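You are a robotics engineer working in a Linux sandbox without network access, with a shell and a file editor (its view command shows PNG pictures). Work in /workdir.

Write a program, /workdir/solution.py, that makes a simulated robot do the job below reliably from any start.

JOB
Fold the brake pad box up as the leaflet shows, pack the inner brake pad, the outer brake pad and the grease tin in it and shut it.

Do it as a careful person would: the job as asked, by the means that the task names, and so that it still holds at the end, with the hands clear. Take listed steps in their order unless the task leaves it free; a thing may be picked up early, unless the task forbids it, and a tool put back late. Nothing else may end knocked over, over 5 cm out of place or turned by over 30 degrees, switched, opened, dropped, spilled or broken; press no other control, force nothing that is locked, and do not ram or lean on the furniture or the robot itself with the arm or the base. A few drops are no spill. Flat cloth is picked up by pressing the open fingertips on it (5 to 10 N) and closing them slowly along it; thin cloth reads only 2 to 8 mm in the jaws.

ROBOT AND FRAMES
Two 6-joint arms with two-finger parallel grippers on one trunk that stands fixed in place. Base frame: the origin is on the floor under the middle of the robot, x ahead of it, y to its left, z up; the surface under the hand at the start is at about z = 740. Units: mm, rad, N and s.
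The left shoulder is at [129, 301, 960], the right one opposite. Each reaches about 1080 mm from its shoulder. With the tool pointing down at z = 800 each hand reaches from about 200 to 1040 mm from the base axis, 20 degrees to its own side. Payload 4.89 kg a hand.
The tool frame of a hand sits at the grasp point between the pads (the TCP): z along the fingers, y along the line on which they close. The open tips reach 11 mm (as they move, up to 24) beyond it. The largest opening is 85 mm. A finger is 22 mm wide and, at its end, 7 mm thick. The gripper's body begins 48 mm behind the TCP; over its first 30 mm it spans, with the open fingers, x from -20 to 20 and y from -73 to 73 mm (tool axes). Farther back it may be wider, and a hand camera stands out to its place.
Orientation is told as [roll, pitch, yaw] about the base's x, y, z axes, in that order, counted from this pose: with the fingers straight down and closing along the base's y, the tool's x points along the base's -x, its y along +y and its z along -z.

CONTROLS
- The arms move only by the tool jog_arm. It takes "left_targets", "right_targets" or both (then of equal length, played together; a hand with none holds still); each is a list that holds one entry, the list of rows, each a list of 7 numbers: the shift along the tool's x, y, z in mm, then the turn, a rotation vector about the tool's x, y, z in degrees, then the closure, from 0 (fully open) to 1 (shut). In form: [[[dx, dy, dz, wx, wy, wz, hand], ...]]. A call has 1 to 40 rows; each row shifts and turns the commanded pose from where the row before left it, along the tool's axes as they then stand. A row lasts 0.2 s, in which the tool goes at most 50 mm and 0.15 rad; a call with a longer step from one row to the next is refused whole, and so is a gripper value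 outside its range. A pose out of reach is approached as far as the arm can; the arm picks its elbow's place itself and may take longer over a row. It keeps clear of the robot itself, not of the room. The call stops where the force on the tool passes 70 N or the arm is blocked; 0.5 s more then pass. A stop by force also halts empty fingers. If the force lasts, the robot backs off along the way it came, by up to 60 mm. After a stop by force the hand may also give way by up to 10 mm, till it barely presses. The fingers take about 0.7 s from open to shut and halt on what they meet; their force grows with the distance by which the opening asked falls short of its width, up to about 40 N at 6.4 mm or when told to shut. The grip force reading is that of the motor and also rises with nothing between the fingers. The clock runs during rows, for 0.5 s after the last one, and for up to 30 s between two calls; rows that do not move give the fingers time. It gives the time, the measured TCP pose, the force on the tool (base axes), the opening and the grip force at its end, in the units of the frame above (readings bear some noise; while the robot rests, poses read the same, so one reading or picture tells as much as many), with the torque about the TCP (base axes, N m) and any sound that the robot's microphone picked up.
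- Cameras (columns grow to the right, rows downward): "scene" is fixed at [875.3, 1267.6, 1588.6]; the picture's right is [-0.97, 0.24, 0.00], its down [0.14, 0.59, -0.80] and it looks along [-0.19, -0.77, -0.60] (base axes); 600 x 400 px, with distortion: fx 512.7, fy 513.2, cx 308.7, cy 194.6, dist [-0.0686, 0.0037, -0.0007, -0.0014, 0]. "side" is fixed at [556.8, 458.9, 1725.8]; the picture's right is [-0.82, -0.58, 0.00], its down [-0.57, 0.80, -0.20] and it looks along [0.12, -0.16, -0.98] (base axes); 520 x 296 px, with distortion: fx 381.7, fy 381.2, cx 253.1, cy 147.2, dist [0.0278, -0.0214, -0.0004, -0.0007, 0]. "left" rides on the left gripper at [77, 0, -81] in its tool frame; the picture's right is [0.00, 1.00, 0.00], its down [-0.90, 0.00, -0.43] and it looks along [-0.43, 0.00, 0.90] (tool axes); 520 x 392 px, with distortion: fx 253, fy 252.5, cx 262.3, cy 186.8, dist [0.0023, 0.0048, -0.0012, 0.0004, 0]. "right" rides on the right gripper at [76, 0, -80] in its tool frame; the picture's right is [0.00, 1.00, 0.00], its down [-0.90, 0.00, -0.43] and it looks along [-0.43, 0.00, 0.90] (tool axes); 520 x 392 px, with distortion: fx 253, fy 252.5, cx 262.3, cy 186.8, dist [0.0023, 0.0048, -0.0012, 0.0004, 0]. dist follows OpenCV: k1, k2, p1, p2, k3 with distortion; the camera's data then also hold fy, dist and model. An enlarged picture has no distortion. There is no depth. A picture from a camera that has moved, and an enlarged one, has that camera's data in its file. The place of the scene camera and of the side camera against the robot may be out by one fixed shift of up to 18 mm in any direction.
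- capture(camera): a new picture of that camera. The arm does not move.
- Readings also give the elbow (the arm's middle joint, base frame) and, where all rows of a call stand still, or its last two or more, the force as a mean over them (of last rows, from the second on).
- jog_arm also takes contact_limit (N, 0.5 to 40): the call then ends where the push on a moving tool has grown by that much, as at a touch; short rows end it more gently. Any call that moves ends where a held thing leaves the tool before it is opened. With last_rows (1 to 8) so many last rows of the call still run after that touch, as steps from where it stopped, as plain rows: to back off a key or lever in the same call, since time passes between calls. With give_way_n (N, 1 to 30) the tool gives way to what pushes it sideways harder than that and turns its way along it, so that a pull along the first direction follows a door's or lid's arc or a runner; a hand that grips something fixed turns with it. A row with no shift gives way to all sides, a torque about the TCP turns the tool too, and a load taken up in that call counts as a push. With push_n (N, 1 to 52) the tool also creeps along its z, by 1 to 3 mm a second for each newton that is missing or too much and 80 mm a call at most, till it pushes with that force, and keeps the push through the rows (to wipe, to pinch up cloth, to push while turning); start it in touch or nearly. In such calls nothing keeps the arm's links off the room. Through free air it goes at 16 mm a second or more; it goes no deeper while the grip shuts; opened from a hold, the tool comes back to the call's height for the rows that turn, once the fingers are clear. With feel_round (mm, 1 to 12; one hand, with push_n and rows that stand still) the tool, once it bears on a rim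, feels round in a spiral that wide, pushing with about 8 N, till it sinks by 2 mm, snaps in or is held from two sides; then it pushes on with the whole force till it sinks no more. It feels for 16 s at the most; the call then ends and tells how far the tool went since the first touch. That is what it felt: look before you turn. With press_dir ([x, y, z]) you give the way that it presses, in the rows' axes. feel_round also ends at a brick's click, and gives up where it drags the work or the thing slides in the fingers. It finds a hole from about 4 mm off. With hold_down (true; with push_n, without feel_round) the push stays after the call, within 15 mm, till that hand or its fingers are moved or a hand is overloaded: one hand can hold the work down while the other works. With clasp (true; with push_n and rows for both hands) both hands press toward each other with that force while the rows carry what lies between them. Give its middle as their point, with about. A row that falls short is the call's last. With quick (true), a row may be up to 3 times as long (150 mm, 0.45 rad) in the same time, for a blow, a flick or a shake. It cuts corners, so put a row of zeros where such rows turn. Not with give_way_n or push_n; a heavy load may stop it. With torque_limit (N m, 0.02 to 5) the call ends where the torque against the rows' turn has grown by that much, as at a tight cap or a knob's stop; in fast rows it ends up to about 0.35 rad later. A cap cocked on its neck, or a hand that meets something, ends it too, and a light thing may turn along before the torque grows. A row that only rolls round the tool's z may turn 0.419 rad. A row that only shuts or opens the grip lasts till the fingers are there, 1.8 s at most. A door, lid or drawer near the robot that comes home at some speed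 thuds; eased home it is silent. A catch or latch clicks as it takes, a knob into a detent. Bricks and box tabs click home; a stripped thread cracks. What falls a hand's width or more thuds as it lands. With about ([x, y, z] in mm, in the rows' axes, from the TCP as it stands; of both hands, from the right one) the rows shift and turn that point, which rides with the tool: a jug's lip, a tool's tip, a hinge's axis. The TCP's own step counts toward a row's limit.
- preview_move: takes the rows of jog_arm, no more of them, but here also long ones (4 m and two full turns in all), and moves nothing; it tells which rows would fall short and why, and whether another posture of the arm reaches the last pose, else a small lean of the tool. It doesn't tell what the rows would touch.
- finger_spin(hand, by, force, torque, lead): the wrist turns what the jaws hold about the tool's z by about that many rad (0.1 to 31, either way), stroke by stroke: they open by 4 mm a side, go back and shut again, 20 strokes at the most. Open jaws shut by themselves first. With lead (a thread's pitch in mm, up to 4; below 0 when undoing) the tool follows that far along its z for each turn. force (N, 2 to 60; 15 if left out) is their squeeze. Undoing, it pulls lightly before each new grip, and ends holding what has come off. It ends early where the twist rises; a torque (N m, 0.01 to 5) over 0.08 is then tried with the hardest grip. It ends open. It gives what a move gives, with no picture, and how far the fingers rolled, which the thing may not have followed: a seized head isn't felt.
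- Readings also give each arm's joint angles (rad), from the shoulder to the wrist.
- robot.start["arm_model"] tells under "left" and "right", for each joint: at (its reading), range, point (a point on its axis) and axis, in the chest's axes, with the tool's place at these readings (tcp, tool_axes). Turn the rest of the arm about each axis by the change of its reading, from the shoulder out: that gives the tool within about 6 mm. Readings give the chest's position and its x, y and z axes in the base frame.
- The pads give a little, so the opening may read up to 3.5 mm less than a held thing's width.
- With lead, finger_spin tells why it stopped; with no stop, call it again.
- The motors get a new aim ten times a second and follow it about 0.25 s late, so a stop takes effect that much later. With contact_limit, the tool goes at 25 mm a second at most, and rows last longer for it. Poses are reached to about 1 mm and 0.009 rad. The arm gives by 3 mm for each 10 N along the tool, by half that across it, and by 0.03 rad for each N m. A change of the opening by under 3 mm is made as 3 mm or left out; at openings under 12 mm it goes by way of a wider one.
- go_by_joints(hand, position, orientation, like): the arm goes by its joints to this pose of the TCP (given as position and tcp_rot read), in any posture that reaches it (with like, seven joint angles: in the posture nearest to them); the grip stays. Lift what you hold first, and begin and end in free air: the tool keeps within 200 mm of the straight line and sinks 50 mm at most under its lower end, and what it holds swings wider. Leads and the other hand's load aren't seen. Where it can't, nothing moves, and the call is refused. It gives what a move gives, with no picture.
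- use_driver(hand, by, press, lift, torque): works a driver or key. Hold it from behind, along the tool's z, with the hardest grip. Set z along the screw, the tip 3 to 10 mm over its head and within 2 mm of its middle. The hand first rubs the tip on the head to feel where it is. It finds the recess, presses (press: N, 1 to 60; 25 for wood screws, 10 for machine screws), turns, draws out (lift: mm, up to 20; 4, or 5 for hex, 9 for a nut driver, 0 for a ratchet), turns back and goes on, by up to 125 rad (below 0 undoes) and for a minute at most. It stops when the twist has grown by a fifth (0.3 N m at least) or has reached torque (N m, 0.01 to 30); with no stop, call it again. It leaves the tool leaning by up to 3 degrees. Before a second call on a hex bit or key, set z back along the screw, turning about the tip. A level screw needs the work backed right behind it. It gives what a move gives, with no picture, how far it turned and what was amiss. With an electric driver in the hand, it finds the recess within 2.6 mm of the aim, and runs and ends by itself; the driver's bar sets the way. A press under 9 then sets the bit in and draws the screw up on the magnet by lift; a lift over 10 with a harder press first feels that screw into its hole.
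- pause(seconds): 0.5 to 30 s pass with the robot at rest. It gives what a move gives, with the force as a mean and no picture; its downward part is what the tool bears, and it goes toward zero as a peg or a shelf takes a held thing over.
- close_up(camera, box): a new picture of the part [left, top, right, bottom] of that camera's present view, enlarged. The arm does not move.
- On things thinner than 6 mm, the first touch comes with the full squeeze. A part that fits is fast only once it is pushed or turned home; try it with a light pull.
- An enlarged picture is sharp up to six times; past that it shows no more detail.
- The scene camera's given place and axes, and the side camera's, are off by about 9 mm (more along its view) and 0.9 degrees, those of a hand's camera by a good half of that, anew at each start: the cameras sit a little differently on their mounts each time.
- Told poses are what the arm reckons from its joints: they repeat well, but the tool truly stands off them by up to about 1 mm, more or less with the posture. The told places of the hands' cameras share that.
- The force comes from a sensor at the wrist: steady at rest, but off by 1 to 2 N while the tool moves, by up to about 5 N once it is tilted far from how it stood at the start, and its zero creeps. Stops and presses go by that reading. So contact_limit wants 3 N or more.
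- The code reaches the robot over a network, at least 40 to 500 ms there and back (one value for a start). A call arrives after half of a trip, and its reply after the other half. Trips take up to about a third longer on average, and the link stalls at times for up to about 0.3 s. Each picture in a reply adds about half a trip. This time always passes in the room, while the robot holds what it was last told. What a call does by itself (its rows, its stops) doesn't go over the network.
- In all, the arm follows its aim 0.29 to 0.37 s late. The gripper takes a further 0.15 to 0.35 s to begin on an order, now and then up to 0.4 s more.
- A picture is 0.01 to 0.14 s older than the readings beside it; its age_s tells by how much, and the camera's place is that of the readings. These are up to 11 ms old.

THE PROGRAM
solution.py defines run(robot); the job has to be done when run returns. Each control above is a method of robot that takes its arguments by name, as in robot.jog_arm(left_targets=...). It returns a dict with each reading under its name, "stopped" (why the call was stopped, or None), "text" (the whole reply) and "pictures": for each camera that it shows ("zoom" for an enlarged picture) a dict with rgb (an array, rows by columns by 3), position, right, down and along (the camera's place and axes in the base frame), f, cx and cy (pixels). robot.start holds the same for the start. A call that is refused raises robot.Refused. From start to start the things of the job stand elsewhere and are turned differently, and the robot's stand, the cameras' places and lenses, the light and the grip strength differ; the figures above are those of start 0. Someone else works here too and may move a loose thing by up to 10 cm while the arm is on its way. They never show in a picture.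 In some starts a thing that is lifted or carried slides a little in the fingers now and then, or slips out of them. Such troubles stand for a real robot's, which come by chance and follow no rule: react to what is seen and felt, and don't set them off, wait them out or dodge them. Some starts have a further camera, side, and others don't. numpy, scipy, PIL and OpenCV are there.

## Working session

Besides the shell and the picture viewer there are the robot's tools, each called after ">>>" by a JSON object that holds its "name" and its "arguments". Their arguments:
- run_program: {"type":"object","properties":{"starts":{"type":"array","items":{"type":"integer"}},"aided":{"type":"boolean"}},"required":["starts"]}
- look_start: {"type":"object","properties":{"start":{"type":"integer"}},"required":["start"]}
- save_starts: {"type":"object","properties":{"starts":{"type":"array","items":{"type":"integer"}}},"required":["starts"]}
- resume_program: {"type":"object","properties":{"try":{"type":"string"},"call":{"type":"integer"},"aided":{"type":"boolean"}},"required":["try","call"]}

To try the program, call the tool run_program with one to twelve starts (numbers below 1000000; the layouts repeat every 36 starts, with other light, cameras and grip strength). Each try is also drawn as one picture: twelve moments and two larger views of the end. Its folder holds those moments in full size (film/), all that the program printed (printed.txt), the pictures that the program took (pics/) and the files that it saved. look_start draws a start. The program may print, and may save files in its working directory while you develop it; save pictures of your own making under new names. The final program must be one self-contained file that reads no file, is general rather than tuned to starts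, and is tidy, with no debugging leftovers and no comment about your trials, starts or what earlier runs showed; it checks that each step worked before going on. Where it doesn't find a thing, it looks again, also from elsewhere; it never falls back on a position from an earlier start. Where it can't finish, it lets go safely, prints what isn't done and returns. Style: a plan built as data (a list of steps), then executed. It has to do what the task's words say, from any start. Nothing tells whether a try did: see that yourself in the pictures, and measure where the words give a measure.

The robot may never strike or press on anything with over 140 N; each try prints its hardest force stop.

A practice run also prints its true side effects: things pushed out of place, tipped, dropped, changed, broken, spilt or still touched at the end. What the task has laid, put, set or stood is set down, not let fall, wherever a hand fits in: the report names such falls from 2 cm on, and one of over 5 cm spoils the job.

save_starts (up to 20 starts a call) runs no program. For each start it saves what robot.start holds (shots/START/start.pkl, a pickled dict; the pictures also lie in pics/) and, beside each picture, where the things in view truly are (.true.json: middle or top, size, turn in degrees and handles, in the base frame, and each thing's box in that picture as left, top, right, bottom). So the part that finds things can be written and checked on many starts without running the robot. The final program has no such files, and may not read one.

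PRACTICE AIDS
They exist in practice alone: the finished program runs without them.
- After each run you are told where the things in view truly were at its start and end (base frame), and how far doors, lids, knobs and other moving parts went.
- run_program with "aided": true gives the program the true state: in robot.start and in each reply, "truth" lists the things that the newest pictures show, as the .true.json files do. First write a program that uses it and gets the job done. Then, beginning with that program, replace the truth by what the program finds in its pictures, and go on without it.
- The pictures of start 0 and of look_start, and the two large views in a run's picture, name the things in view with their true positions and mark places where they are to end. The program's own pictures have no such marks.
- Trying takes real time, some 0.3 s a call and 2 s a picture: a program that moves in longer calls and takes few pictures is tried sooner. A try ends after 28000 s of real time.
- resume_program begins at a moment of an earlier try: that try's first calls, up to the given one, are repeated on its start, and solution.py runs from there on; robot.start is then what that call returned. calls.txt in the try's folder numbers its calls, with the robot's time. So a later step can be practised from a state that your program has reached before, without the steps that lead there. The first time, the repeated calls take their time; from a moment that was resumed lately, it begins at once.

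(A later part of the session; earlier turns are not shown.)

```bash
cd /workdir; cat src/d_folds.py
```

```text
# ---------------------------------------------------------------- how each fold is made
# A fold is a list of actions in the box frame. One hand works, the other holds the box down.

NO_PUSH = np.zeros(3)
Move = namedtuple('Move', 'tip R step push', defaults=(8, NO_PUSH))   # push: force put on the card there
Feel = namedtuple('Feel', 'push along')     # settle on that force; the touch tells where the card is
Press = namedtuple('Press', 'push low high seconds')    # settle on that force at a height within these
Brace = namedtuple('Brace', 'push')         # the holding hand's force from here on
Sweep = namedtuple('Sweep', 'moves')        # moves that give up if something jams
Lift = namedtuple('Lift', 'moves rise rest out hold')   # grip an edge and rise, till it stays on the finger
Shove = namedtuple('Shove', 'end')          # push the inner wall's foot forward till the tip is at this y
Seat = namedtuple('Seat', 'moves')          # repeat till the tabs are heard to click home
Dwell = namedtuple('Dwell', 'seconds')
Fold = namedtuple('Fold', 'facings actions spots stages')


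def either_way(out):
    return [tool(out), tool(-out)]


def raise_edge(hinge, out, length, R, forces=((36, 20), (52, 10)), top=52, clear=6, angle=0):
    """Lift a panel that lies flat, or nearly, by pressing a finger's side on its free edge and swinging up.

    forces are pairs of an angle and the force along the panel there.
    """
    def beside(reach, z):
        return hinge + out * (reach + FINGER) + z * Z

    def swung(t):
        push = -np.interp(t, *zip(*forces)) * (cos(t) * out + sin(t) * Z) - 3 * Z
        return Move(beside(length * cos(t), length * (sin(t) - sin(angle))), R, 4, push)
    edge, squeeze, start = length * cos(angle), -forces[0][1] * out - 4 * Z, Move(beside(length + clear, 12), R)
    first = [start, Move(beside(length + clear, 3), R, 5), Move(beside(length + clear, 0), R, 1.5, -4 * Z),
             Feel(-4 * Z, Z), Move(beside(length + clear, .8), R), Move(beside(edge, .8), R, 4),
             Move(beside(edge, 0), R, 1.5, -8 * Z), Feel(-8 * Z, Z),
             Move(beside(edge, 0), R, 2, squeeze), Feel(squeeze, None)]
    check = max(forces[0][0], 20)
    rise, rest = ([swung(t) for t in np.arange(*span, 2)] for span in ((angle, check + 1), (check + 2, top + 1)))
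    away = Move(beside(length + 8, length * sin(top) - 4), R)
    return [start, Brace(5 * out - 45 * Z), Lift(first, rise, rest + [Dwell(1.5), away], out, forces[-1][1] / 2)]


def push_over(hinge, out, length, R, end, radius):
    """Push a panel that stands off the table on to the angle end."""
    def behind(t):
        if t < 90:
            reach, z = length * cos(t) + 1.5 * sin(t), max(2, (radius + 1.5) * sin(t) - (90 - t) / 4)
        else:
            reach, z = radius * cos(t) + 1.5 * sin(t), 1.5 + radius * sin(t) - 1.5 * cos(t)
        return Move(hinge + out * (reach + FINGER) + z * Z, R, 6)
    return [Move(hinge + out * (length + 8 + FINGER) + 3 * Z, R)] + [behind(t) for t in range(10, end + 1, 5)]


def side_fold(s):
    """Card springs back, so the side is creased far past upright."""
    hinge, out = 91.5 * s * X, s * X

    def actions(R, angles):
        lift = raise_edge(hinge, out, 43, R) if angles[SIDE_NAME[s] + 'side'] < 7 else []
        press = -23 * Z - 5 * out
        return lift + push_over(hinge, out, 43, R, 150, 33) + [
            Move(hinge - 20 * out + 13 * Z, R, 3, press), Press(press, 6, 20, 6),
            Move(hinge - 19 * out + 20 * Z, R), Move(hinge + 2 * out + 36 * Z, R), Move(hinge + 25 * out + 45 * Z, R)]
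    return Fold(either_way(out), actions, [(-s * x, y) for x in (40, 20) for y in (0, -35, 35)],
                [{SIDE_NAME[s] + 'side': t} for t in (90, 160)])


def ear_fold(s):
    """Swing in both ears of a side, then stand the side upright again."""
    def actions(R, angles):
        done = [Move(vec(s * 130, 0, 62), R), Brace(-30 * Z)]
        for e, ear in ((-1, 'front ear'), (1, 'back ear')):
            def behind(t, z=None):
                ahead, back = e * cos(t) * Y - s * sin(t) * X, e * sin(t) * Y + s * cos(t) * X
                z = np.interp(t, (50, 95), (7, 24)) if z is None else z
                offset = 35 * ahead + (1.5 + FINGER * abs(cos(t)) + 10 * abs(sin(t))) * back
                return Move(vec(s * 91.5, e * 70.7, z) + offset, R, 12)
            if angles[SIDE_NAME[s] + ear] < 70:
                done += [behind(-85, 62), behind(-85), Sweep([behind(t) for t in range(-80, 161, 10)]), Dwell(1.5),
                         behind(135), behind(110), behind(110, 62)]
        return done + [Move(vec(s * x, 0, z), R, step) for x, z, step in (
            (126, 62, 20), (126, 28, 12), (108, 28, 8), (101, 28, 2), (101, 28, 2), (120, 28, 4), (120, 62, 12))]
    return Fold(either_way(s * X), actions, [(-s * x, y) for x in (40, 20) for y in (0, -25, 25)], [{}])


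def front_fold():
    """Roll the wall top and the inner wall over the ears and seat the tabs in their slots."""
    def roll(R):
        return [Move(vec(0, -183, 30), R), Move(vec(0, -183, 5), R)] + [Move(vec(0, y, z), R, 3) for y, z in (
            (-182, 1), (-173, 1), (-167, 8), (-161, 14), (-151, 24), (-136, 38), (-121, 50), (-106, 59), (-89, 63),
            (-73, 62), (-61, 57), (-52, 50), (-33, 38), (-32, 30), (-32, 4.5))]

    def roll_again(R):
        """Creases that have been folded once are soft: a leant finger's corner draws the wall along."""
        return [Move(vec(0, -150, 30), R), Brace(-30 * Z)] + push_over(-74 * Y, -Y, 47, R, 90, 38)[1:] + [
            Move(vec(0, y + FINGER * cos(lean), z + FINGER * sin(lean)), tool(R[:, 0], -Y, lean), 3)
            for y, z, lean in ((-95, 33, 28), (-92, 39, 28), (-84, 42.5, 28), (-76, 45, 28), (-67, 44.5, 28), (-61, 42, 24),
                               (-56, 38, 16), (-51, 32, 8), (-46, 24, 0), (-43, 15, 0), (-43, 4.5, 0))]

    def actions(R, angles):
        bent = angles['front wall'] + angles['wall top'] + angles['inner wall']
        done = raise_edge(-117 * Y, -Y, 47, R, ((8, 17), (28, 6)), 56) if bent < 12 else []
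        done += roll(R) if bent < 75 else roll_again(R)
        stroke = [Move(vec(0, y, z), R, 1.5, vec(0, -ahead, up)) for y, z, ahead, up in (
            (-50, 9, 12, 6), (-52, 15, 12, 5), (-54.4, 16.6, 19, 3), (-54.7, 15.5, 24, -12), (-54.7, 9.3, 24, -14))]
        return done + [Brace(10 * Y - 48 * Z), Shove(-47), Seat(stroke + [Dwell(.5)]),
                       Move(vec(0, -48, 9), R, 3), Brace(-30 * Z), Move(vec(0, -44, 60), R),
                       Move(vec(0, -70, 58), R), Move(vec(0, -70, 46), R, 3, -22 * Z), Press(-22 * Z, 43, 49.5, 2),
                       Move(vec(0, -70, 62), R, 4)]
    return Fold(either_way(-Y), actions, [(x, 40) for x in (0, -20, 20, -40, 40)], [{}])


def wing_fold(s):
    """Crease the wing flat, then ease it back to just past upright so that it slips inside the side."""
    hinge, out = vec(87 * s, 200, 0), s * X

    def actions(R, angles):
        lift = raise_edge(hinge, out, 34.7, R) if angles[SIDE_NAME[s] + 'wing'] < 7 else []
        return lift + push_over(hinge, out, 34.7, R, 150, 25.5) + [
            Move(hinge - 20 * out + 14 * Z, R, 3), Move(hinge - 20 * out + 6.5 * Z, R, 3, -14 * Z),
            Press(-14 * Z, 5, 12, 6)] + [Move(hinge + x * out + z * Z, R, step) for x, z, step in (
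                (-20, 14, 8), (0, 30, 8), (20, 46, 8), (-30, 46, 15), (-30, 25, 8), (-16, 25, 3), (-16, 25, 3),
                (-28, 25, 4), (-28, 50, 12))]
    return Fold(either_way(out), actions, [(-s * x, y) for x in (40, 20) for y in (190, 160, 220)],
                [{SIDE_NAME[s] + 'wing': t} for t in (90, 170)])


def flap_fold():
    """The flap is left springy: its press on the front wall is what keeps the lid shut."""
    def actions(R, angles):
        lift = raise_edge(255 * Y, Y, 34.5, R) if angles['flap'] < 7 else []
        return lift + push_over(255 * Y, Y, 34.5, R, 115, 26) + [Move(vec(0, 305, 32), R, 10)]
    return Fold(either_way(Y), actions, [(x, y) for x in (0, -30, 30) for y in (150, 175)], [{'flap': 110}])


def lid_lift():
    """Crease the lid on the back wall, which opens a gap under it."""
    def actions(R, angles):
        lift = raise_edge(117 * Y, Y, 139.5, R, ((2, 11), (22, 8)), 58, 26, np.clip(angles['lid'], 0, 12))
        return lift + [Move(vec(0, 300, 115), R, 12)]
    return Fold(either_way(Y), actions, [(x, -30) for x in (0, -35, 35)], [{'lid': 56}])


def lid_root(wall):
    return vec(0, 74 + 43 * cos(wall), 1.5 + 43 * sin(wall))


def on_lid(wall, lid, radius, offset=1.5):
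    """The point outside the lid at this distance from its crease."""
    t = wall + lid
    return lid_root(wall) + radius * vec(0, cos(t), sin(t)) + offset * vec(0, sin(t), -cos(t))


def back_fold():
    """A leant finger slips under the lid's side edge and swings it up with the back wall."""
    def actions(R, angles):
        s, gap = np.sign(R[0, 0]), max(angles['lid'] + 2 * angles['back wall'], 15)

        def corner(x, y, z, step=5):
            return Move(vec(s * x, y, max(z, 13.5)) + FINGER * R[:, 0], R, step)

        def under(wall, lid, depth):
            t = wall + lid
            _, y, z = on_lid(wall, lid, radius, 1.5 + 13 * sin(t) + max(depth * 1.43 * cos(t), 4 * cos(t)))
            return corner(87 - depth, y, z)
        radius = np.clip(19 / np.tan(np.radians(min(gap, 30))), 40, 80)
        y = 130 + radius
        return [corner(108, y, 45), Brace(-25 * Z), corner(104, y, 13.5), corner(79, y, 13.5)] + [
            under(*k) for k in ((5, 25, 9), (12, 27, 10), (22, 30, 11), (34, 33, 12), (46, 36, 13), (57, 38, 14),
                                (66, 40, 14))] + [Dwell(5)] + [
            under(*k, 14) for k in ((55, 34), (42, 28), (30, 24))] + [corner(125, 165, 50, 10)]
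    return Fold([tool(s * X, s * X, 35) for s in (-1, 1)], actions, [(x, -35) for x in (0, -35, 35)],
                [{'back wall': wall, 'lid': 40} for wall in (30, 68)])


def lid_finger(wall, lid, radius, lean):
    R = tool(Y, Y, lean)
    return Move(on_lid(wall, lid, radius) + FINGER * R[:, 0], R, 4)


def flap_finger(y, z, lean=9):
    R = tool(-Y, -Y, lean)
    return Move(vec(0, y, z) + FINGER * R[:, 0], R, 8)


# Shutting: one finger swings the lid over while the other backs the box, then both tuck the flap in.
# The finger starts high on the lid, so that the gripper's body stays above the flap.
LID_WAIT = Move(vec(0, 255, 72), tool(Y, Y, 12))
LID_SWING = [lid_finger(60, 40, 70, 20)._replace(step=5)] + [lid_finger(*k) for k in (
    (64, 39, 48, 25), (70, 35, 30, 25), (78, 33, 30, 25), (88, 34, 31, 25),
    (89, 36, 50, 24), (90, 42, 64, 22), (90, 55, 68, 20), (90, 66, 70, 18))]
LID_TUCK = [lid_finger(90, lid, 70 + (lid - 66) / 7, 18)
            for lid in (66, 66, 66, 66, 66, 66, 66, 66, 67, 68.5, 70, 71.5, 73, 75, 77, 79, 80.5, 81, 81)]
FLAP_TUCK = [flap_finger(*k) for k in (
    (-84, 80), (-81, 76), (-79, 71.5), (-76.5, 67), (-73.5, 62.5), (-70, 58.5), (-66, 55), (-63, 52), (-61.5, 50),
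    (-61, 49), (-61, 49), (-61, 49), (-61, 49), (-61, 49), (-61, 49), (-61, 49), (-62.5, 49), (-70, 49.5), (-90, 52))]
FLAP_WAIT = flap_finger(-118, 62)
BACKSTOP = [flap_finger(-98, 28, 26), flap_finger(-77, 26, 26)]
FLAP_REACH = [flap_finger(-102, 30, 26), flap_finger(-104, 80), flap_finger(-90, 82)]
LID_PRESS = [lid_finger(90, 86, 74, 14), lid_finger(90, 88.7, 75, 12)]
```

```bash
cd /workdir; cat src/g_job.py
```

```text
# ---------------------------------------------------------------- the job

OVERVIEWS = [{'left': (vec(x, left, 1090), tool(-X, -X, lean)), 'right': (vec(x, right, 1090), tool(-X, -X, lean))}
             for x, left, right, lean in ((480, 350, -150, 0), (560, 520, 100, 10), (560, 100, -320, 10))]
OVERDRAW = 1.2
# Where a camera best stands: on a cone of some angle about an axis of the box frame.
FROM_ABOVE, ASLANT, FROM_BEHIND, FROM_LOW = (Z, 0), (Z, 22), (vec(0, .7, 1), 0), (Z, 52)


class Job:
    def __init__(self, robot):
        self.robot, self.arms, self.room = robot, Arms(robot), Room()
        self.cameras = {name: Camera(5, .5) if name in HANDS else Camera(12, .9) for name in robot.start['pictures']}
        self.pressing, self.held = set(), {}
        self.creased, self.named, self.packed, self.done, self.tried = [], set(), [], [], []

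    # ------------------------------------------------------------ getting about

    def route(self, hand, pose, winding=False):
        """A free way to the pose, or None; the other hand makes way if it has nothing to do."""
        arms, other = self.arms, OTHER[hand]

        def leg(start, goal):
            return plan_route(self.room, hand, start, goal, arms.posture(other).balls[0], self.held.get(hand), winding)[1]

        def plan():
            direct = leg(arms.aim[hand], pose)
            if direct or hand in self.held:
                return direct
            legs = leg(arms.aim[hand], REST[hand]), leg(REST[hand], pose)
            return legs[0] + legs[1] if all(legs) else None
        arms.aim[hand] = arms.pose(hand)
        near = between(Posture(hand, *stack([pose])).balls, arms.posture(other).balls)[0] < 30
        poses = None if near and self.is_idle(other) else plan()
        if poses is None and self.is_idle(other):
            self.part(other)
            poses = plan()
        return poses

    def follow(self, hand, poses):
        if poses is None:
            raise Trouble(f'the {hand} arm has no free way')
        if hand not in self.held:
            self.arms.closure[hand] = 1.
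        self.arms.play({hand: poses})

    def travel(self, hand, pose):
        self.follow(hand, self.route(hand, pose) or self.route(hand, pose, winding=True))

    def part(self, hand):
        """Send a hand to its rest; where the arms bar each other's way, they first edge apart."""
        arms, room = self.arms, self.room
        for mover in 3 * (hand, OTHER[hand]):
            if self.is_idle(hand) and self.is_idle(mover):
                arms.aim[mover], other = arms.pose(mover), arms.posture(OTHER[mover]).balls[0]
                poses = (plan_route(room, mover, arms.aim[mover], REST[mover], other)[1]
                         or side_step(room, mover, arms.aim[mover], other))
                if poses:
                    self.follow(mover, poses)

    def is_idle(self, hand):
        return hand not in self.pressing and hand not in self.held and not self.is_resting(hand)

    def is_resting(self, hand):
        return np.linalg.norm(self.arms.pose(hand)[0] - REST[hand][0]) < 20

    def rest(self, hand):
        if not self.is_resting(hand):
            self.travel(hand, REST[hand])

    def approach(self, hand, pose, above=45, width=0):
        """Come down on a pose from above, stopping at any touch on the way."""
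        if self.is_idle(OTHER[hand]):
            self.part(OTHER[hand])
        self.travel(hand, (pose[0] + above * Z, pose[1]))
        self.arms.open(hand, width)
        self.arms.true_up(hand)
        self.arms.go(hand, (*pose, 8), limit=6)

    def press_on(self, hand, pose, force):
        """Set a hand's fingertips down at the pose and bear on what is there."""
        self.approach(hand, (pose[0] + 6 * Z, pose[1]), above=50)
        self.pressing.add(hand)
        self.arms.nudge(hand, -8 * Z, 2)
        self.arms.settle(hand, -force * Z, Z)
        if self.arms.push(hand)[2] > -force / 2 or abs(self.arms.pose(hand)[0][2] - pose[0][2]) > 6:
            raise Trouble(f'the {hand} hand came down at the wrong height')

    def lift_off(self, hand):
        if -self.arms.push(hand)[2] > 12:
            self.arms.settle(hand, -4 * Z, rounds=1)
        self.arms.go(hand, *[(self.arms.aim[hand][0] + up * Z, self.arms.aim[hand][1], step)
                             for up, step in ((8, 4), (60, 20))])
        self.pressing.discard(hand)

    def slide(self, contacts, places, force):
        """Draw something through the places with fingertips that bear on it."""
        def tips(place):
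            return {hand: resting_on(place.to_base(spot), R) for hand, (spot, R) in contacts.items()}
        for hand in HANDS:
            if hand not in contacts:
                self.rest(hand)
        for hand, pose in tips(places[0]).items():
            self.press_on(hand, pose, force)
        for i in range(0, len(places) - 1, 2):
            start, end = tips(places[i]), tips(places[min(i + 2, len(places) - 1)])
            rows = int(max(np.linalg.norm(end[hand][0] - start[hand][0]) for hand in contacts) / 6) + 1
            self.arms.play({hand: [(self.arms.aim[hand][0] + (end[hand][0] - start[hand][0]) * (k + 1) / rows, R)
                                   for k in range(rows)] for hand, (_, R) in contacts.items()})
            for hand in contacts:
                if np.hypot(*self.arms.push(hand)[:2]) > force + 4:
                    raise Trouble('the slide met something')
                self.arms.settle(hand, -force * Z, Z, rounds=1)
        for hand in contacts:
            self.lift_off(hand)

    # ------------------------------------------------------------ looking

    def capture(self, camera):
        picture = self.robot.capture(camera=camera)['pictures'][camera]
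        return View(picture, self.cameras[camera], [self.arms.posture(hand).balls[0] for hand in HANDS])

    def go_look(self, hands, points, distance, cost=None, others=None):
        """Take one of these hands to where it sees the points well; gives that hand."""
        middle, ways = points.mean(0), []
        for hand in hands:
            def price(eyes, Rs):
                return angle_to(Rs, self.arms.pose(hand)[1]) / 20 + (cost(eyes, Rs) if cost else slant(eyes - middle, Z) / 2)
            idle = len(hands) > 1 and self.is_idle(OTHER[hand])
            other = RESTING[OTHER[hand]] if idle else self.arms.posture(OTHER[hand]).balls
            balls = other if others is None else np.concatenate([other, others])
            ways += [(*way, hand) for way in viewpoints(self.room, hand, points, balls, distance, price)]
        for _, pose, hand in sorted(ways, key=lambda way: -way[0]):
            if len(hands) > 1 and self.is_idle(OTHER[hand]):
                self.rest(OTHER[hand])
            poses = self.route(hand, pose)
            if poses:
                self.follow(hand, poses)
                return hand
        raise Trouble('no hand can get a view')

    def box_points(self):
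        return self.room.card()[1::7]

    def see_box(self, view, guesses=(), unsure=(), least=.75):
        """Update the box's place and the unsure creases from a view; gives how far it has moved."""
        room = self.room
        found = sight_box(view, room.box, [room.angles, *guesses], self.creased, unsure)
        if found.share < least:
            raise Trouble("the box isn't seen where it should be")
        moved = np.linalg.norm(found.place.to_base(RIMS['floor']) - room.box.to_base(RIMS['floor']), axis=-1).max()
        room.box = found.place
        room.angles.update({name: found.angles[name] for name in unsure})
        return moved

    def look_at_box(self, hands=HANDS, guesses=(), unsure=(), sight=FROM_ABOVE):
        """Find the box with a hand's camera, from other sides and from farther off if need be."""
        box, (axis, slope), eyes_before = self.room.box, sight, []
        for distance, least in ((340, .85), (380, .85), (430, .75), (480, .6)):
            def cost(eyes, Rs):
                return abs(slant(eyes - box.origin, box.axes @ axis) - slope) / 2 + sum(
                    np.maximum(200 - np.linalg.norm(eyes - eye, axis=1), 0) / 5 for eye in eyes_before)
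            view = self.capture(self.go_look(hands, self.box_points(), distance, cost))
            try:
                return self.see_box(view, guesses, unsure, least)
            except Trouble:
                eyes_before.append(view.position)
        raise Trouble("the box isn't found")

    def survey(self):
        """Find the blank, the table, the leaflet and the three things."""
        for poses in [{}] + OVERVIEWS:
            for hand, pose in poses.items():
                self.travel(hand, pose)
            if self.take_in({name: self.capture(name) for name in self.cameras}):
                return
        raise Trouble("the blank, the table, the leaflet and the parts aren't all seen")

    def take_in(self, views):
        room, near = self.room, [views[hand] for hand in HANDS]
        fixed = [view for name, view in views.items() if name not in HANDS]
        rough, score = max((find_blank([view]) for view in views.values()), key=lambda match: match[1])
        box = max((sight_box(view, rough, [FLAT]) for view in near), key=lambda sighting: sighting.share)
        if score < .6 or box.share < .6:
            return False
        for view in fixed:
            view.camera.error = np.zeros(6)
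            apparent = sight_box(view, box.place, [FLAT]).place
            view.camera.error[:3] = (box.place.origin - apparent.origin) @ view.told_axes
            fit_outline([view] + near, box.place, FLAT, cameras=[view.camera])
        table, table_score = find_table([views['scene']] + near, box.place)
        leaflet, leaflet_score = find_leaflet(views['scene'], table)
        if table_score < .3 or leaflet_score < .1:
            return False
        room.box, room.table, room.leaflet = box.place, table, leaflet
        for solid, names in ((PAD, (INNER, OUTER)), (TIN, (GREASE,))):
            places = []
            for view in [views['scene']] + list(views.values()):
                for place in self.spot(view, solid, table.origin, 500):
                    if all(np.linalg.norm(place.origin - known.origin) > 42 for known in places):
                        places.append(place)
            room.things.update(zip(names, places))
        return len(room.things) == len(SOLIDS)

    def spot(self, view, solid, middle, half):
        """Places on the table or in the box at which the view shows such a thing, but for packed ones."""
        room = self.room
        ignored = [room.leaflet.to_base(LEAFLET_CORNERS)]
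        berths = [room.box.to_base(BERTHS[name][0]) for name in self.packed]
        return [place for place in spot_things(view, solid, middle * (1, 1, 0) + TABLE_Z * Z, half, ignored)
                if room.from_table_edge(place.origin) > 10
                and all(np.linalg.norm(place.origin - berth) > 25 for berth in berths)]

    def look_at_thing(self, name):
        """Find a thing exactly, near where it was or else wherever a camera shows one."""
        room, solid = self.room, SOLIDS[name]

        def leads():
            yield room.things[name].origin, 220
            if solid is PAD and name not in self.named:
                yield room.things[name].origin, 220
            yield room.things[name].origin, 380
            for camera in self.cameras.keys() - set(HANDS):
                for hand in HANDS:
                    self.rest(hand)
                for place in self.spot(self.capture(camera), solid, room.table.origin, 500):
                    yield place.origin, 260
            for x in (0, -280, 280):
                yield room.table.to_base(x * X), 450
        for middle, distance in leads():
            around = middle + raised([distance * .3 * heading(t)[:2] for t in range(0, 360, 45)], 0)
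            hand = self.go_look(HANDS, around, distance)
            view = self.capture(hand)
            places = self.spot(view, solid, middle, int(.8 * distance))
            for place in sorted(places, key=lambda place: np.linalg.norm(place.origin - middle)):
                in_box = (abs(room.box.to_local(place.origin)[:2]) < (91, 74)).all()
                place, score = sight_thing(view, solid, Place(place.origin + in_box * CARD * Z, place.yaw))
                if score > .55 and (solid is TIN or self.name_pad(hand, view, place) == name):
                    room.things[name] = place
                    return
        raise Trouble(f"the {name} isn't found")

    def name_pad(self, hand, view, place):
        """Read a pad's label in a close-up and note its place under that name."""
        uv = view.project(np.concatenate(placed(PAD, place)))
        box = np.clip([*(uv.min(0) - 6), *(uv.max(0) + 6)], 0, np.tile(view.seen.shape[::-1], 2))
        zoom = self.robot.close_up(camera=hand, box=[int(k) for k in box])['pictures']['zoom']
        name, lead = read_label(View(zoom, self.cameras[hand], []), place)
        things, other = self.room.things, OUTER if name == INNER else INNER
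        if lead < .04 or name in self.packed:
            return None
        if other in things and not self.named and (np.linalg.norm(things[other].origin - place.origin)
                                                   < np.linalg.norm(things[name].origin - place.origin)):
            things[other] = things[name]
        things[name], self.named = place, {INNER, OUTER}
        return name

    def calibrate(self):
        """Learn how the hands' cameras sit, from views of the flat blank from several sides."""
        room, views = self.room, []
        for hand in HANDS:
            self.rest(OTHER[hand])
            before = []

            def cost(eyes, Rs):
                return slant(eyes - room.box.origin, Z) / 4 - np.min([
                    np.minimum(angle_to(Rs, R), 150) / 4 + np.minimum(np.linalg.norm(eyes - eye, axis=1), 250) / 12
                    for eye, R in before] or [0], axis=0)
            for _ in range(3):
                views.append(self.capture(self.go_look([hand], self.box_points(), 340, cost)))
                before.append((views[-1].position, self.arms.pose(hand)[1]))
        self.see_box(views[-1])
        cameras = [self.cameras[hand] for hand in HANDS]
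        found = fit_outline(views, room.box, FLAT, cameras=cameras, reaches=(18, 12, 5, 3))
        if found.share < .85:
            for camera in cameras:
                camera.error = np.zeros(6)
            raise Trouble("the views of the blank don't agree")
        for camera in cameras:
            camera.known = True
        room.box = found.place

    # ------------------------------------------------------------ making room

    def choosers(self):
        """The ways to do each of the steps that are still to come."""
        angles, choosers = dict(self.room.angles), [Shutter()]
        for step in PLAN:
            if step.fold and step.name not in self.done:
                choosers.append(Chooser(step.fold, angles))
< truncated lines 293-321 >
...it, so they go farther than the box is to."""
        room, start, end = self.room, places[0], places[-1]
        beyond = start.moved(*(OVERDRAW * (end.origin - start.origin))[:2], OVERDRAW * (end.yaw - start.yaw))
        drawn = way_of_box(start, beyond)[turning]
        self.slide(box_presses(room, drawn, turning, self.packed), drawn, 30 if self.packed else 15)
        room.box = end
        self.look_at_box()

    def clear_away(self, name, keep_off):
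        """Set a thing down off these points, unless it turns out to lie elsewhere."""
        was = self.room.things[name].origin
        self.look_at_thing(name)
        if np.linalg.norm(self.room.things[name].origin - was) < 30:
            self.draw_near(name)
            hand, grasp, pose = clearing(self.room, name, keep_off)
            self.pick_up(name, hand, grasp)
            self.set_down(hand, pose)

    def draw_near(self, name):
        """Slide a thing that can't be grasped where it lies."""
        for _ in range(4):
            if best_grasp(self.room, name, self.room.things[name]) > 4:
                return
            contacts, places = thing_slide(self.room, name)
            self.slide(contacts, places, 9 if SOLIDS[name] is PAD else 6)
            self.room.things[name] = places[-1]
            self.look_at_thing(name)
        raise Trouble(f'the {name} stays out of reach')

    # ------------------------------------------------------------ folding

    def perform(self, hand, actions, shift=0):
        """Carry out a fold's actions while the other hand holds the box.

        shift is how far from its seen place the card was felt to be; it is given back.
        """
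        arms, box = self.arms, self.room.box
        give = arms.posture(hand).compliance()

        def path(moves):
            return [(box.to_base(tip) + shift + give @ box.axes @ push, box.axes @ R, step) for tip, R, step, push in moves]
        for kind, group in itertools.groupby(actions, type):
            action, *more = group
            if kind is Move:
                arms.go(hand, *path([action] + more))
            elif kind is Sweep:
                arms.go(hand, *path(action.moves), limit=12)
            elif kind is Lift:
                shift = self.lift_edge(hand, action)
            elif kind is Shove:
                self.shove(hand, action.end, shift)
            elif kind is Seat:
                for _ in range(3):
                    self.perform(hand, action.moves, shift)
                    if arms.clicks >= 2:
                        break
            elif kind is Dwell:
                arms.wait(action.seconds)
            elif kind is Brace:
                arms.settle(OTHER[hand], box.axes @ action.push)
            elif kind is Feel:
                along = None if action.along is None else box.axes @ action.along
                shift = shift + arms.settle(hand, box.axes @ action.push, along)
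                if np.linalg.norm(shift) > 10:
                    raise Trouble("the finger doesn't meet the card where it should")
            elif kind is Press:
                arms.settle(hand, box.axes @ action.push, Z)
                arms.wait(action.seconds)
                if not action.low < box.to_local(arms.pose(hand)[0])[2] < action.high:
                    raise Trouble("the fold doesn't go home")
        return shift

    def lift_edge(self, hand, lift):
        """Gives how far from its seen place the edge was felt."""
        arms, box = self.arms, self.room.box
        out, touch = box.axes @ lift.out, box.to_base(moves_of(lift.moves)[-1].tip)
        for _ in range(4):
            shift = self.perform(hand, lift.moves)
            felt = (arms.pose(hand)[0] - touch) @ out * out
            self.perform(hand, lift.rise, shift)
            if -arms.push(hand) @ out > lift.hold:
                self.perform(hand, lift.rest, shift)
                return felt
            arms.nudge(hand, 22 * out, 8)
        raise Trouble('the edge keeps slipping off the finger')

    def shove(self, hand, end, shift):
        """The finger lifts a little as it pushes, so that the tabs ride over the floor."""
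        arms, box = self.arms, self.room.box
        give, arms.clicks = arms.posture(hand).compliance(), 0
        for _ in range(16):
            _, back, up = arms.push(hand) @ box.axes
            if box.to_local(arms.pose(hand)[0] - shift)[1] < end:
                if back > -4:
                    raise Trouble('the inner wall has slipped from the finger')
                return
            if back < -32:
                break
            arms.nudge(hand, -2.5 * box.axes[:, 1] + give @ Z * np.clip(-.15 * back - up, -4, 6), 1.5)
        raise Trouble('the inner wall jams')

    def choose(self, chooser, wanted=4):
        """The best way to do a step here; the box is moved first if none has the wanted margin."""
        room = self.room
        if min(chooser.best(room, room.box)[0], on_table(room, room.box, [chooser])) < wanted:
            self.make_room()
        way = chooser.best(room, room.box, tried=self.tried)
        if way[0] < 0:
            raise Trouble('the hands have no room for this step')
        return way[1:]

    def crease(self, step):
        room = self.room
        hand, actions, hold = self.choose(Chooser(step.fold, room.angles))
        holder = OTHER[hand]
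        self.tried.append((hand, tuple(actions[0].R[:, 0])))
        self.press_on(holder, room.box.pose(hold), 15)
        if self.look_at_box([hand]) > 12:
            raise Trouble('the box has been moved')
        self.creased += [name for name in step.leaves if name not in self.creased]
        self.approach(hand, room.box.pose(actions[0][:2]))
        self.pressing.add(hand)
        self.perform(hand, actions[1:])
        self.pressing.discard(hand)
        before, room.angles = room.angles, {**room.angles, **step.leaves}
        self.rest(hand)
        self.lift_off(holder)
        self.look_at_box([holder], [before], step.wanted, step.sight)

    # ------------------------------------------------------------ packing and shutting

    def pick_up(self, name, hand, grasp):
        arms = self.arms
        self.rest(OTHER[hand])
        self.approach(hand, grasp, width=GRASP_OPENING)
        arms.open(hand, 0)
        if not 40 < arms.opening(hand) < 50:
            arms.open(hand, GRASP_OPENING)
            raise Trouble(f"the {name} isn't in the jaws")
        self.held[hand] = name
        arms.nudge(hand, (CARRY_HEIGHT + 30 * (grasp[0][2] > TABLE_Z)) * Z, 8)

    def check_grip(self, hand):
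        if not 40 < self.arms.opening(hand) < 50:
            raise Trouble(f'the {self.held[hand]} has left the jaws')

    def let_down(self, hand, tip, R):
        """Lower what a hand holds till it stands with its foot at the tip's height, and let go."""
        arms = self.arms
        arms.true_up(hand)
        self.check_grip(hand)
        arms.probe(hand, tip - 2 * Z, R, 5)
        if arms.pose(hand)[0][2] > tip[2] + 13:
            raise Trouble(f'the {self.held[hand]} meets something on its way down')
        self.check_grip(hand)
        arms.open(hand, arms.opening(hand) + 7)
        self.room.things[self.held.pop(hand)] = Place(tip + Z, bearing(R[:, 0]))
        arms.nudge(hand, 70 * Z, 12)

    def set_down(self, hand, pose):
        self.travel(hand, lifted(pose))
        self.let_down(hand, *pose)

    def pack(self, name):
        room, arms = self.room, self.arms
        self.look_at_thing(name)
        self.draw_near(name)
        hand, grasp, doorstep, berth = packing(room, name)
        self.pick_up(name, hand, grasp)
        self.travel(hand, lifted(doorstep))
        stops = [room.box.to_local(doorstep[0]) + 80 * Z, berth[0] + 80 * Z, berth[0]]
        crossing = Posture(hand, *room.box.pose(stack([(tip, berth[1]) for tip in stops]))).balls
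        watcher = self.go_look([OTHER[hand]], self.box_points(), 340, others=crossing)
        if self.see_box(self.capture(watcher)) > 15:
            raise Trouble('the box has been moved')
        self.check_grip(hand)
        (tip, _), (low, R) = arms.pose(hand), room.box.pose(berth)
        arms.go(hand, *[(over * (1, 1, 0) + (TABLE_Z + CROSS_HEIGHT) * Z, R, step) for over, step in ((tip, 12), (low, 25))])
        self.let_down(hand, low - Z, R)
        arms.go(hand, (tip + 45 * Z, R, 25))
        place, score = sight_thing(self.capture(watcher), SOLIDS[name], Place(low, bearing(R[:, 0])))
        if score < .4:
            raise Trouble(f"the {name} isn't seen in its place in the box")
        del room.things[name]
        self.packed.append(name)

    def shut(self):
        room, arms = self.room, self.arms
        self.look_at_box()
        swinger, = self.choose(Shutter(), 0)
        tucker = OTHER[swinger]
        self.rest(swinger)
        self.approach(tucker, room.box.pose(FLAP_WAIT[:2]))
        self.pressing.add(tucker)
        self.approach(swinger, room.box.pose(LID_WAIT[:2]), above=20)
        self.pressing.add(swinger)
        if self.see_box(self.capture(tucker)) > 10:
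            raise Trouble('the box has been moved')

        def path(moves):
            return [room.box.pose(move[:3]) for move in moves]
        arms.go(tucker, *path(BACKSTOP))
        arms.go(swinger, *path(LID_SWING), limit=10)
        arms.go(tucker, *path(FLAP_REACH))
        arms.play({swinger: [move[:2] for move in path(LID_TUCK)], tucker: [move[:2] for move in path(FLAP_TUCK)]}, 20)
        arms.go(tucker, *path([flap_finger(-130, 70)]))
        arms.go(swinger, *path(LID_PRESS), limit=8)
        arms.wait(6)
        self.lift_off(swinger)
        self.pressing.clear()
        before, room.angles = room.angles, {**room.angles, **SHUT}
        self.look_at_box(guesses=[before], unsure=SHUT, sight=FROM_LOW)
        if room.angles['back wall'] + room.angles['lid'] < 174:
            raise Trouble('the lid stands ajar')

    # ------------------------------------------------------------ trouble

    def back_off(self):
        """Take the load off both hands and draw them up out of the work."""
        arms = self.arms
        self.pressing.clear()
        for hand in 2 * sorted(HANDS, key=lambda hand: np.linalg.norm(arms.push(hand))):
            tip, R = arms.pose(hand)
            if hand in self.held and not 40 < arms.opening(hand) < 50:
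                self.room.things[self.held.pop(hand)] = Place(tip * (1, 1, 0) + TABLE_Z * Z, bearing(R[:, 0]))
            if tip[2] < TABLE_Z + 80:
                with contextlib.suppress(Trouble):
                    arms.go(hand, (tip, R, 4), (tip + (TABLE_Z + 85 - tip[2]) * Z, R, 12))

    def let_go(self):
        """Get out of the work, and set down on the table what is held."""
        self.back_off()
        for hand, name in list(self.held.items()):
            ways = parkings(self.room, name, hand, self.arms.pose(hand), self.room.card())
            pose = next((pose for _, pose in ways if self.route(hand, lifted(pose))), None)
            if pose is None:
                raise Trouble(f'there is no free place for the {name}')
            self.set_down(hand, pose)

    def recover(self, step):
        """Get clear, and see how the box now lies and how far the step's creases have come."""
        self.let_go()
        if self.room.table is not None:
            unsure = [name for name in {**step.leaves, **step.wanted} if name in self.creased]
            self.look_at_box(HANDS, [{**self.room.angles, **step.leaves}], unsure, step.sight)

    def leave(self):
        self.let_go()
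        for hand in HANDS:
            self.rest(hand)


# ---------------------------------------------------------------- the plan

Step = namedtuple('Step', 'name do wanted fold leaves sight', defaults=({}, None, {}, FROM_ABOVE))
SHUT = {'back wall': 88, 'lid': 92, 'flap': 85}


def folding(name, fold_, leaves, wanted, sight=ASLANT):
    """A step that makes a fold, the angles that it should leave, and the ranges that count as done."""
    step = Step(name, lambda job: job.crease(step), wanted, fold_, leaves, sight)
    return step


def side_up(s):
    side = SIDE_NAME[s]
    return folding(f'fold up the {side}side', side_fold(s),
                   {side + 'side': 95, side + 'front ear': -44, side + 'back ear': -44}, {side + 'side': (84, 112)})


def ears_in(s):
    side = SIDE_NAME[s]
    return folding(f'fold in the {side}ears', ear_fold(s), {side + 'side': 92, side + 'front ear': 87, side + 'back ear': 87},
                   {side + 'side': (82, 105), side + 'front ear': (65, 125), side + 'back ear': (65, 125)})


def wing_in(s):
    wing = SIDE_NAME[s] + 'wing'
    return folding(f"fold the lid's {wing}", wing_fold(s), {wing: 96}, {wing: (92, 110)})


def pack_step(name):
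    return Step(f'pack the {name}', lambda job: job.pack(name))


PLAN = [
    Step('find the blank and the parts', Job.survey),
    Step('slide the blank within reach', Job.make_room),
    Step("learn how the hands' cameras sit", Job.calibrate),
    side_up(-1), side_up(1), ears_in(-1), ears_in(1),
    folding('fold up the front wall and roll it over the ears', front_fold(),
            {'front wall': 90, 'wall top': 90, 'inner wall': 90}, {'front wall': (82, 100)}),
    wing_in(-1), wing_in(1),
    folding("fold the lid's flap", flap_fold(), {'flap': 60}, {'flap': (44, 80)}, FROM_BEHIND),
    folding('crease the lid', lid_lift(), {'lid': 18}, {'lid': (11, 45)}, FROM_BEHIND),
    folding('raise the back wall', back_fold(), {'back wall': 33, 'lid': 20}, {'back wall': (20, 70)}, FROM_BEHIND),
    Step('make sure of room for shutting', lambda job: job.choose(Shutter(), 10)),
    pack_step(INNER), pack_step(OUTER), pack_step(GREASE),
    Step('shut the lid and tuck in its flap', Job.shut, {'back wall': (80, 100), 'lid': (83, 105)},
         leaves=SHUT, sight=FROM_LOW),
]
ATTEMPTS = 8


def carry_out(job, step):
    """Try a step till it is seen to have worked; gives what went wrong last, or None."""
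    job.tried.clear()
    troubled = False
    for _ in range(ATTEMPTS):
        try:
            if troubled:
                job.recover(step)
            troubled = False
            step.do(job)
            amiss = [name for name, (low, high) in step.wanted.items() if not low <= job.room.angles[name] <= high]
            if not amiss:
                return None
            reason = ', '.join(f'the {name} stands at {job.room.angles[name]:.0f} degrees' for name in amiss)
        except Exception as trouble:
            reason, troubled = str(trouble), True
        print(f'{step.name}: {reason}')
    return reason


def run(robot):
    job = Job(robot)
    for step in PLAN:
        if carry_out(job, step):
            print('Not done:', '; '.join(left.name for left in PLAN if left.name not in job.done))
            break
        job.done.append(step.name)
    else:
        print('The box is folded, packed and shut.')
    with contextlib.suppress(Trouble, robot.Refused):
        job.leave()
```

```bash
cd /workdir; cat src/f_arms.py
```

```text
# ---------------------------------------------------------------- moving the arms

def steps_to(start, moves):
    """Poses, one for each row, that lead through (tip, R, step) on straight lines."""
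    poses, (p, R) = [], start
    for q, Q, step in moves:
        turn = turn_of(Q @ R.T)
        n = int(np.ceil(max(np.linalg.norm(q - p) / step, np.linalg.norm(turn) / ROW_TURN, 1) - 1e-6))
        poses += [(p + (q - p) * k, spin(turn * k) @ R) for k in np.arange(1, n + 1) / n]
        p, R = q, Q
    return poses


class Arms:
    """The two arms: what they were last told, what they read, and the rows that move them."""

    def __init__(self, robot):
        self.robot, self.reading = robot, robot.start
        self.aim = {hand: self.pose(hand) for hand in HANDS}
        self.closure = {hand: np.clip(1 - self.opening(hand) / FULL_OPENING, 0, 1) for hand in HANDS}
        self.zero = {hand: np.zeros(3) for hand in HANDS}
        self.clicks = 0

    def note(self, reading):
        self.reading = reading
        self.clicks += reading['text'].count('click')

    def pose(self, hand):
        R = Rotation.from_euler('xyz', self.reading[hand + '_tcp_rot']).as_matrix() @ TOOL_DOWN
        return self.reading[hand + '_position'] + TIP * R[:, 2], R

    def opening(self, hand):
        return self.reading[hand + '_grip_width']

    def push(self, hand):
        """The force that the hand puts on what it touches."""
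        return self.zero[hand] - self.reading[hand + '_contact_force']

    def posture(self, hand):
        return Posture(hand, *stack([self.pose(hand)]))

    def rows(self, hand, poses):
        rows, (tip, R) = [], self.aim[hand]
        for to, Q in poses:
            shift = (to - TIP * Q[:, 2] - tip + TIP * R[:, 2]) @ R
            rows.append([float(k) for k in (*shift, *turn_of(R.T @ Q), self.closure[hand])])
            tip, R = to, Q
        return rows

    def play(self, paths, limit=None):
        """Run the hands through their poses together; a touch harder than limit is trouble."""
        count = max(len(path) for path in paths.values())
        for i in range(0, count, 40):
            parts = {hand: (path + path[-1:] * count)[i:min(i + 40, count)] for hand, path in paths.items()}
            targets = {hand + '_targets': [self.rows(hand, part)] for hand, part in parts.items()}
            self.note(self.robot.jog_arm(**targets, **({'contact_limit': limit} if limit else {})))
            self.aim.update({hand: part[-1] for hand, part in parts.items()})
            astray = any(np.linalg.norm(self.pose(hand)[0] - self.aim[hand][0])
                         > 12 + .7 * np.linalg.norm(self.push(hand)) for hand in parts)
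            if self.reading['stopped'] or astray:
                self.aim = {hand: self.pose(hand) for hand in HANDS}
                raise Trouble(self.reading['stopped'] or 'an arm fell short of its aim')

    def go(self, hand, *moves, limit=None):
        self.play({hand: steps_to(self.aim[hand], moves)}, limit)

    def probe(self, hand, tip, R, limit):
        """Go slowly to a pose, or to the first touch on the way."""
        try:
            self.go(hand, (tip, R, 2.5), limit=limit)
        except Trouble:
            self.wait(.5)

    def nudge(self, hand, shift, step, limit=None):
        self.go(hand, (self.aim[hand][0] + shift, self.aim[hand][1], step), limit=limit)

    def open(self, hand, width):
        if abs(self.closure[hand] - (1 - width / FULL_OPENING)) > .01:
            self.closure[hand] = 1 - width / FULL_OPENING
            self.nudge(hand, np.zeros(3), 1)

    def wait(self, seconds):
        self.note(self.robot.pause(seconds=seconds))

    def true_up(self, hand):
        """In free air: take out what the moves so far left over, and zero the force."""
        wanted, self.aim[hand] = self.aim[hand], self.pose(hand)
        self.play({hand: steps_to(self.aim[hand], [(*wanted, 10)]) + [wanted] * 2})
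        self.zero[hand] = np.array(self.reading[hand + '_contact_force'], float)

    def settle(self, hand, push, along=None, rounds=3):
        """Creep till the hand pushes so, in all directions or along one; gives the shift of its aim."""
        start = self.aim[hand][0]
        for _ in range(rounds):
            give, missing = self.posture(hand).compliance(), push - self.push(hand)
            if along is not None:
                give, missing = along @ give @ along * np.eye(3), missing @ along * along
            if np.linalg.norm(missing) < 1 + np.linalg.norm(push) / 25:
                break
            self.nudge(hand, give @ missing, 4)
        return self.aim[hand][0] - start
```

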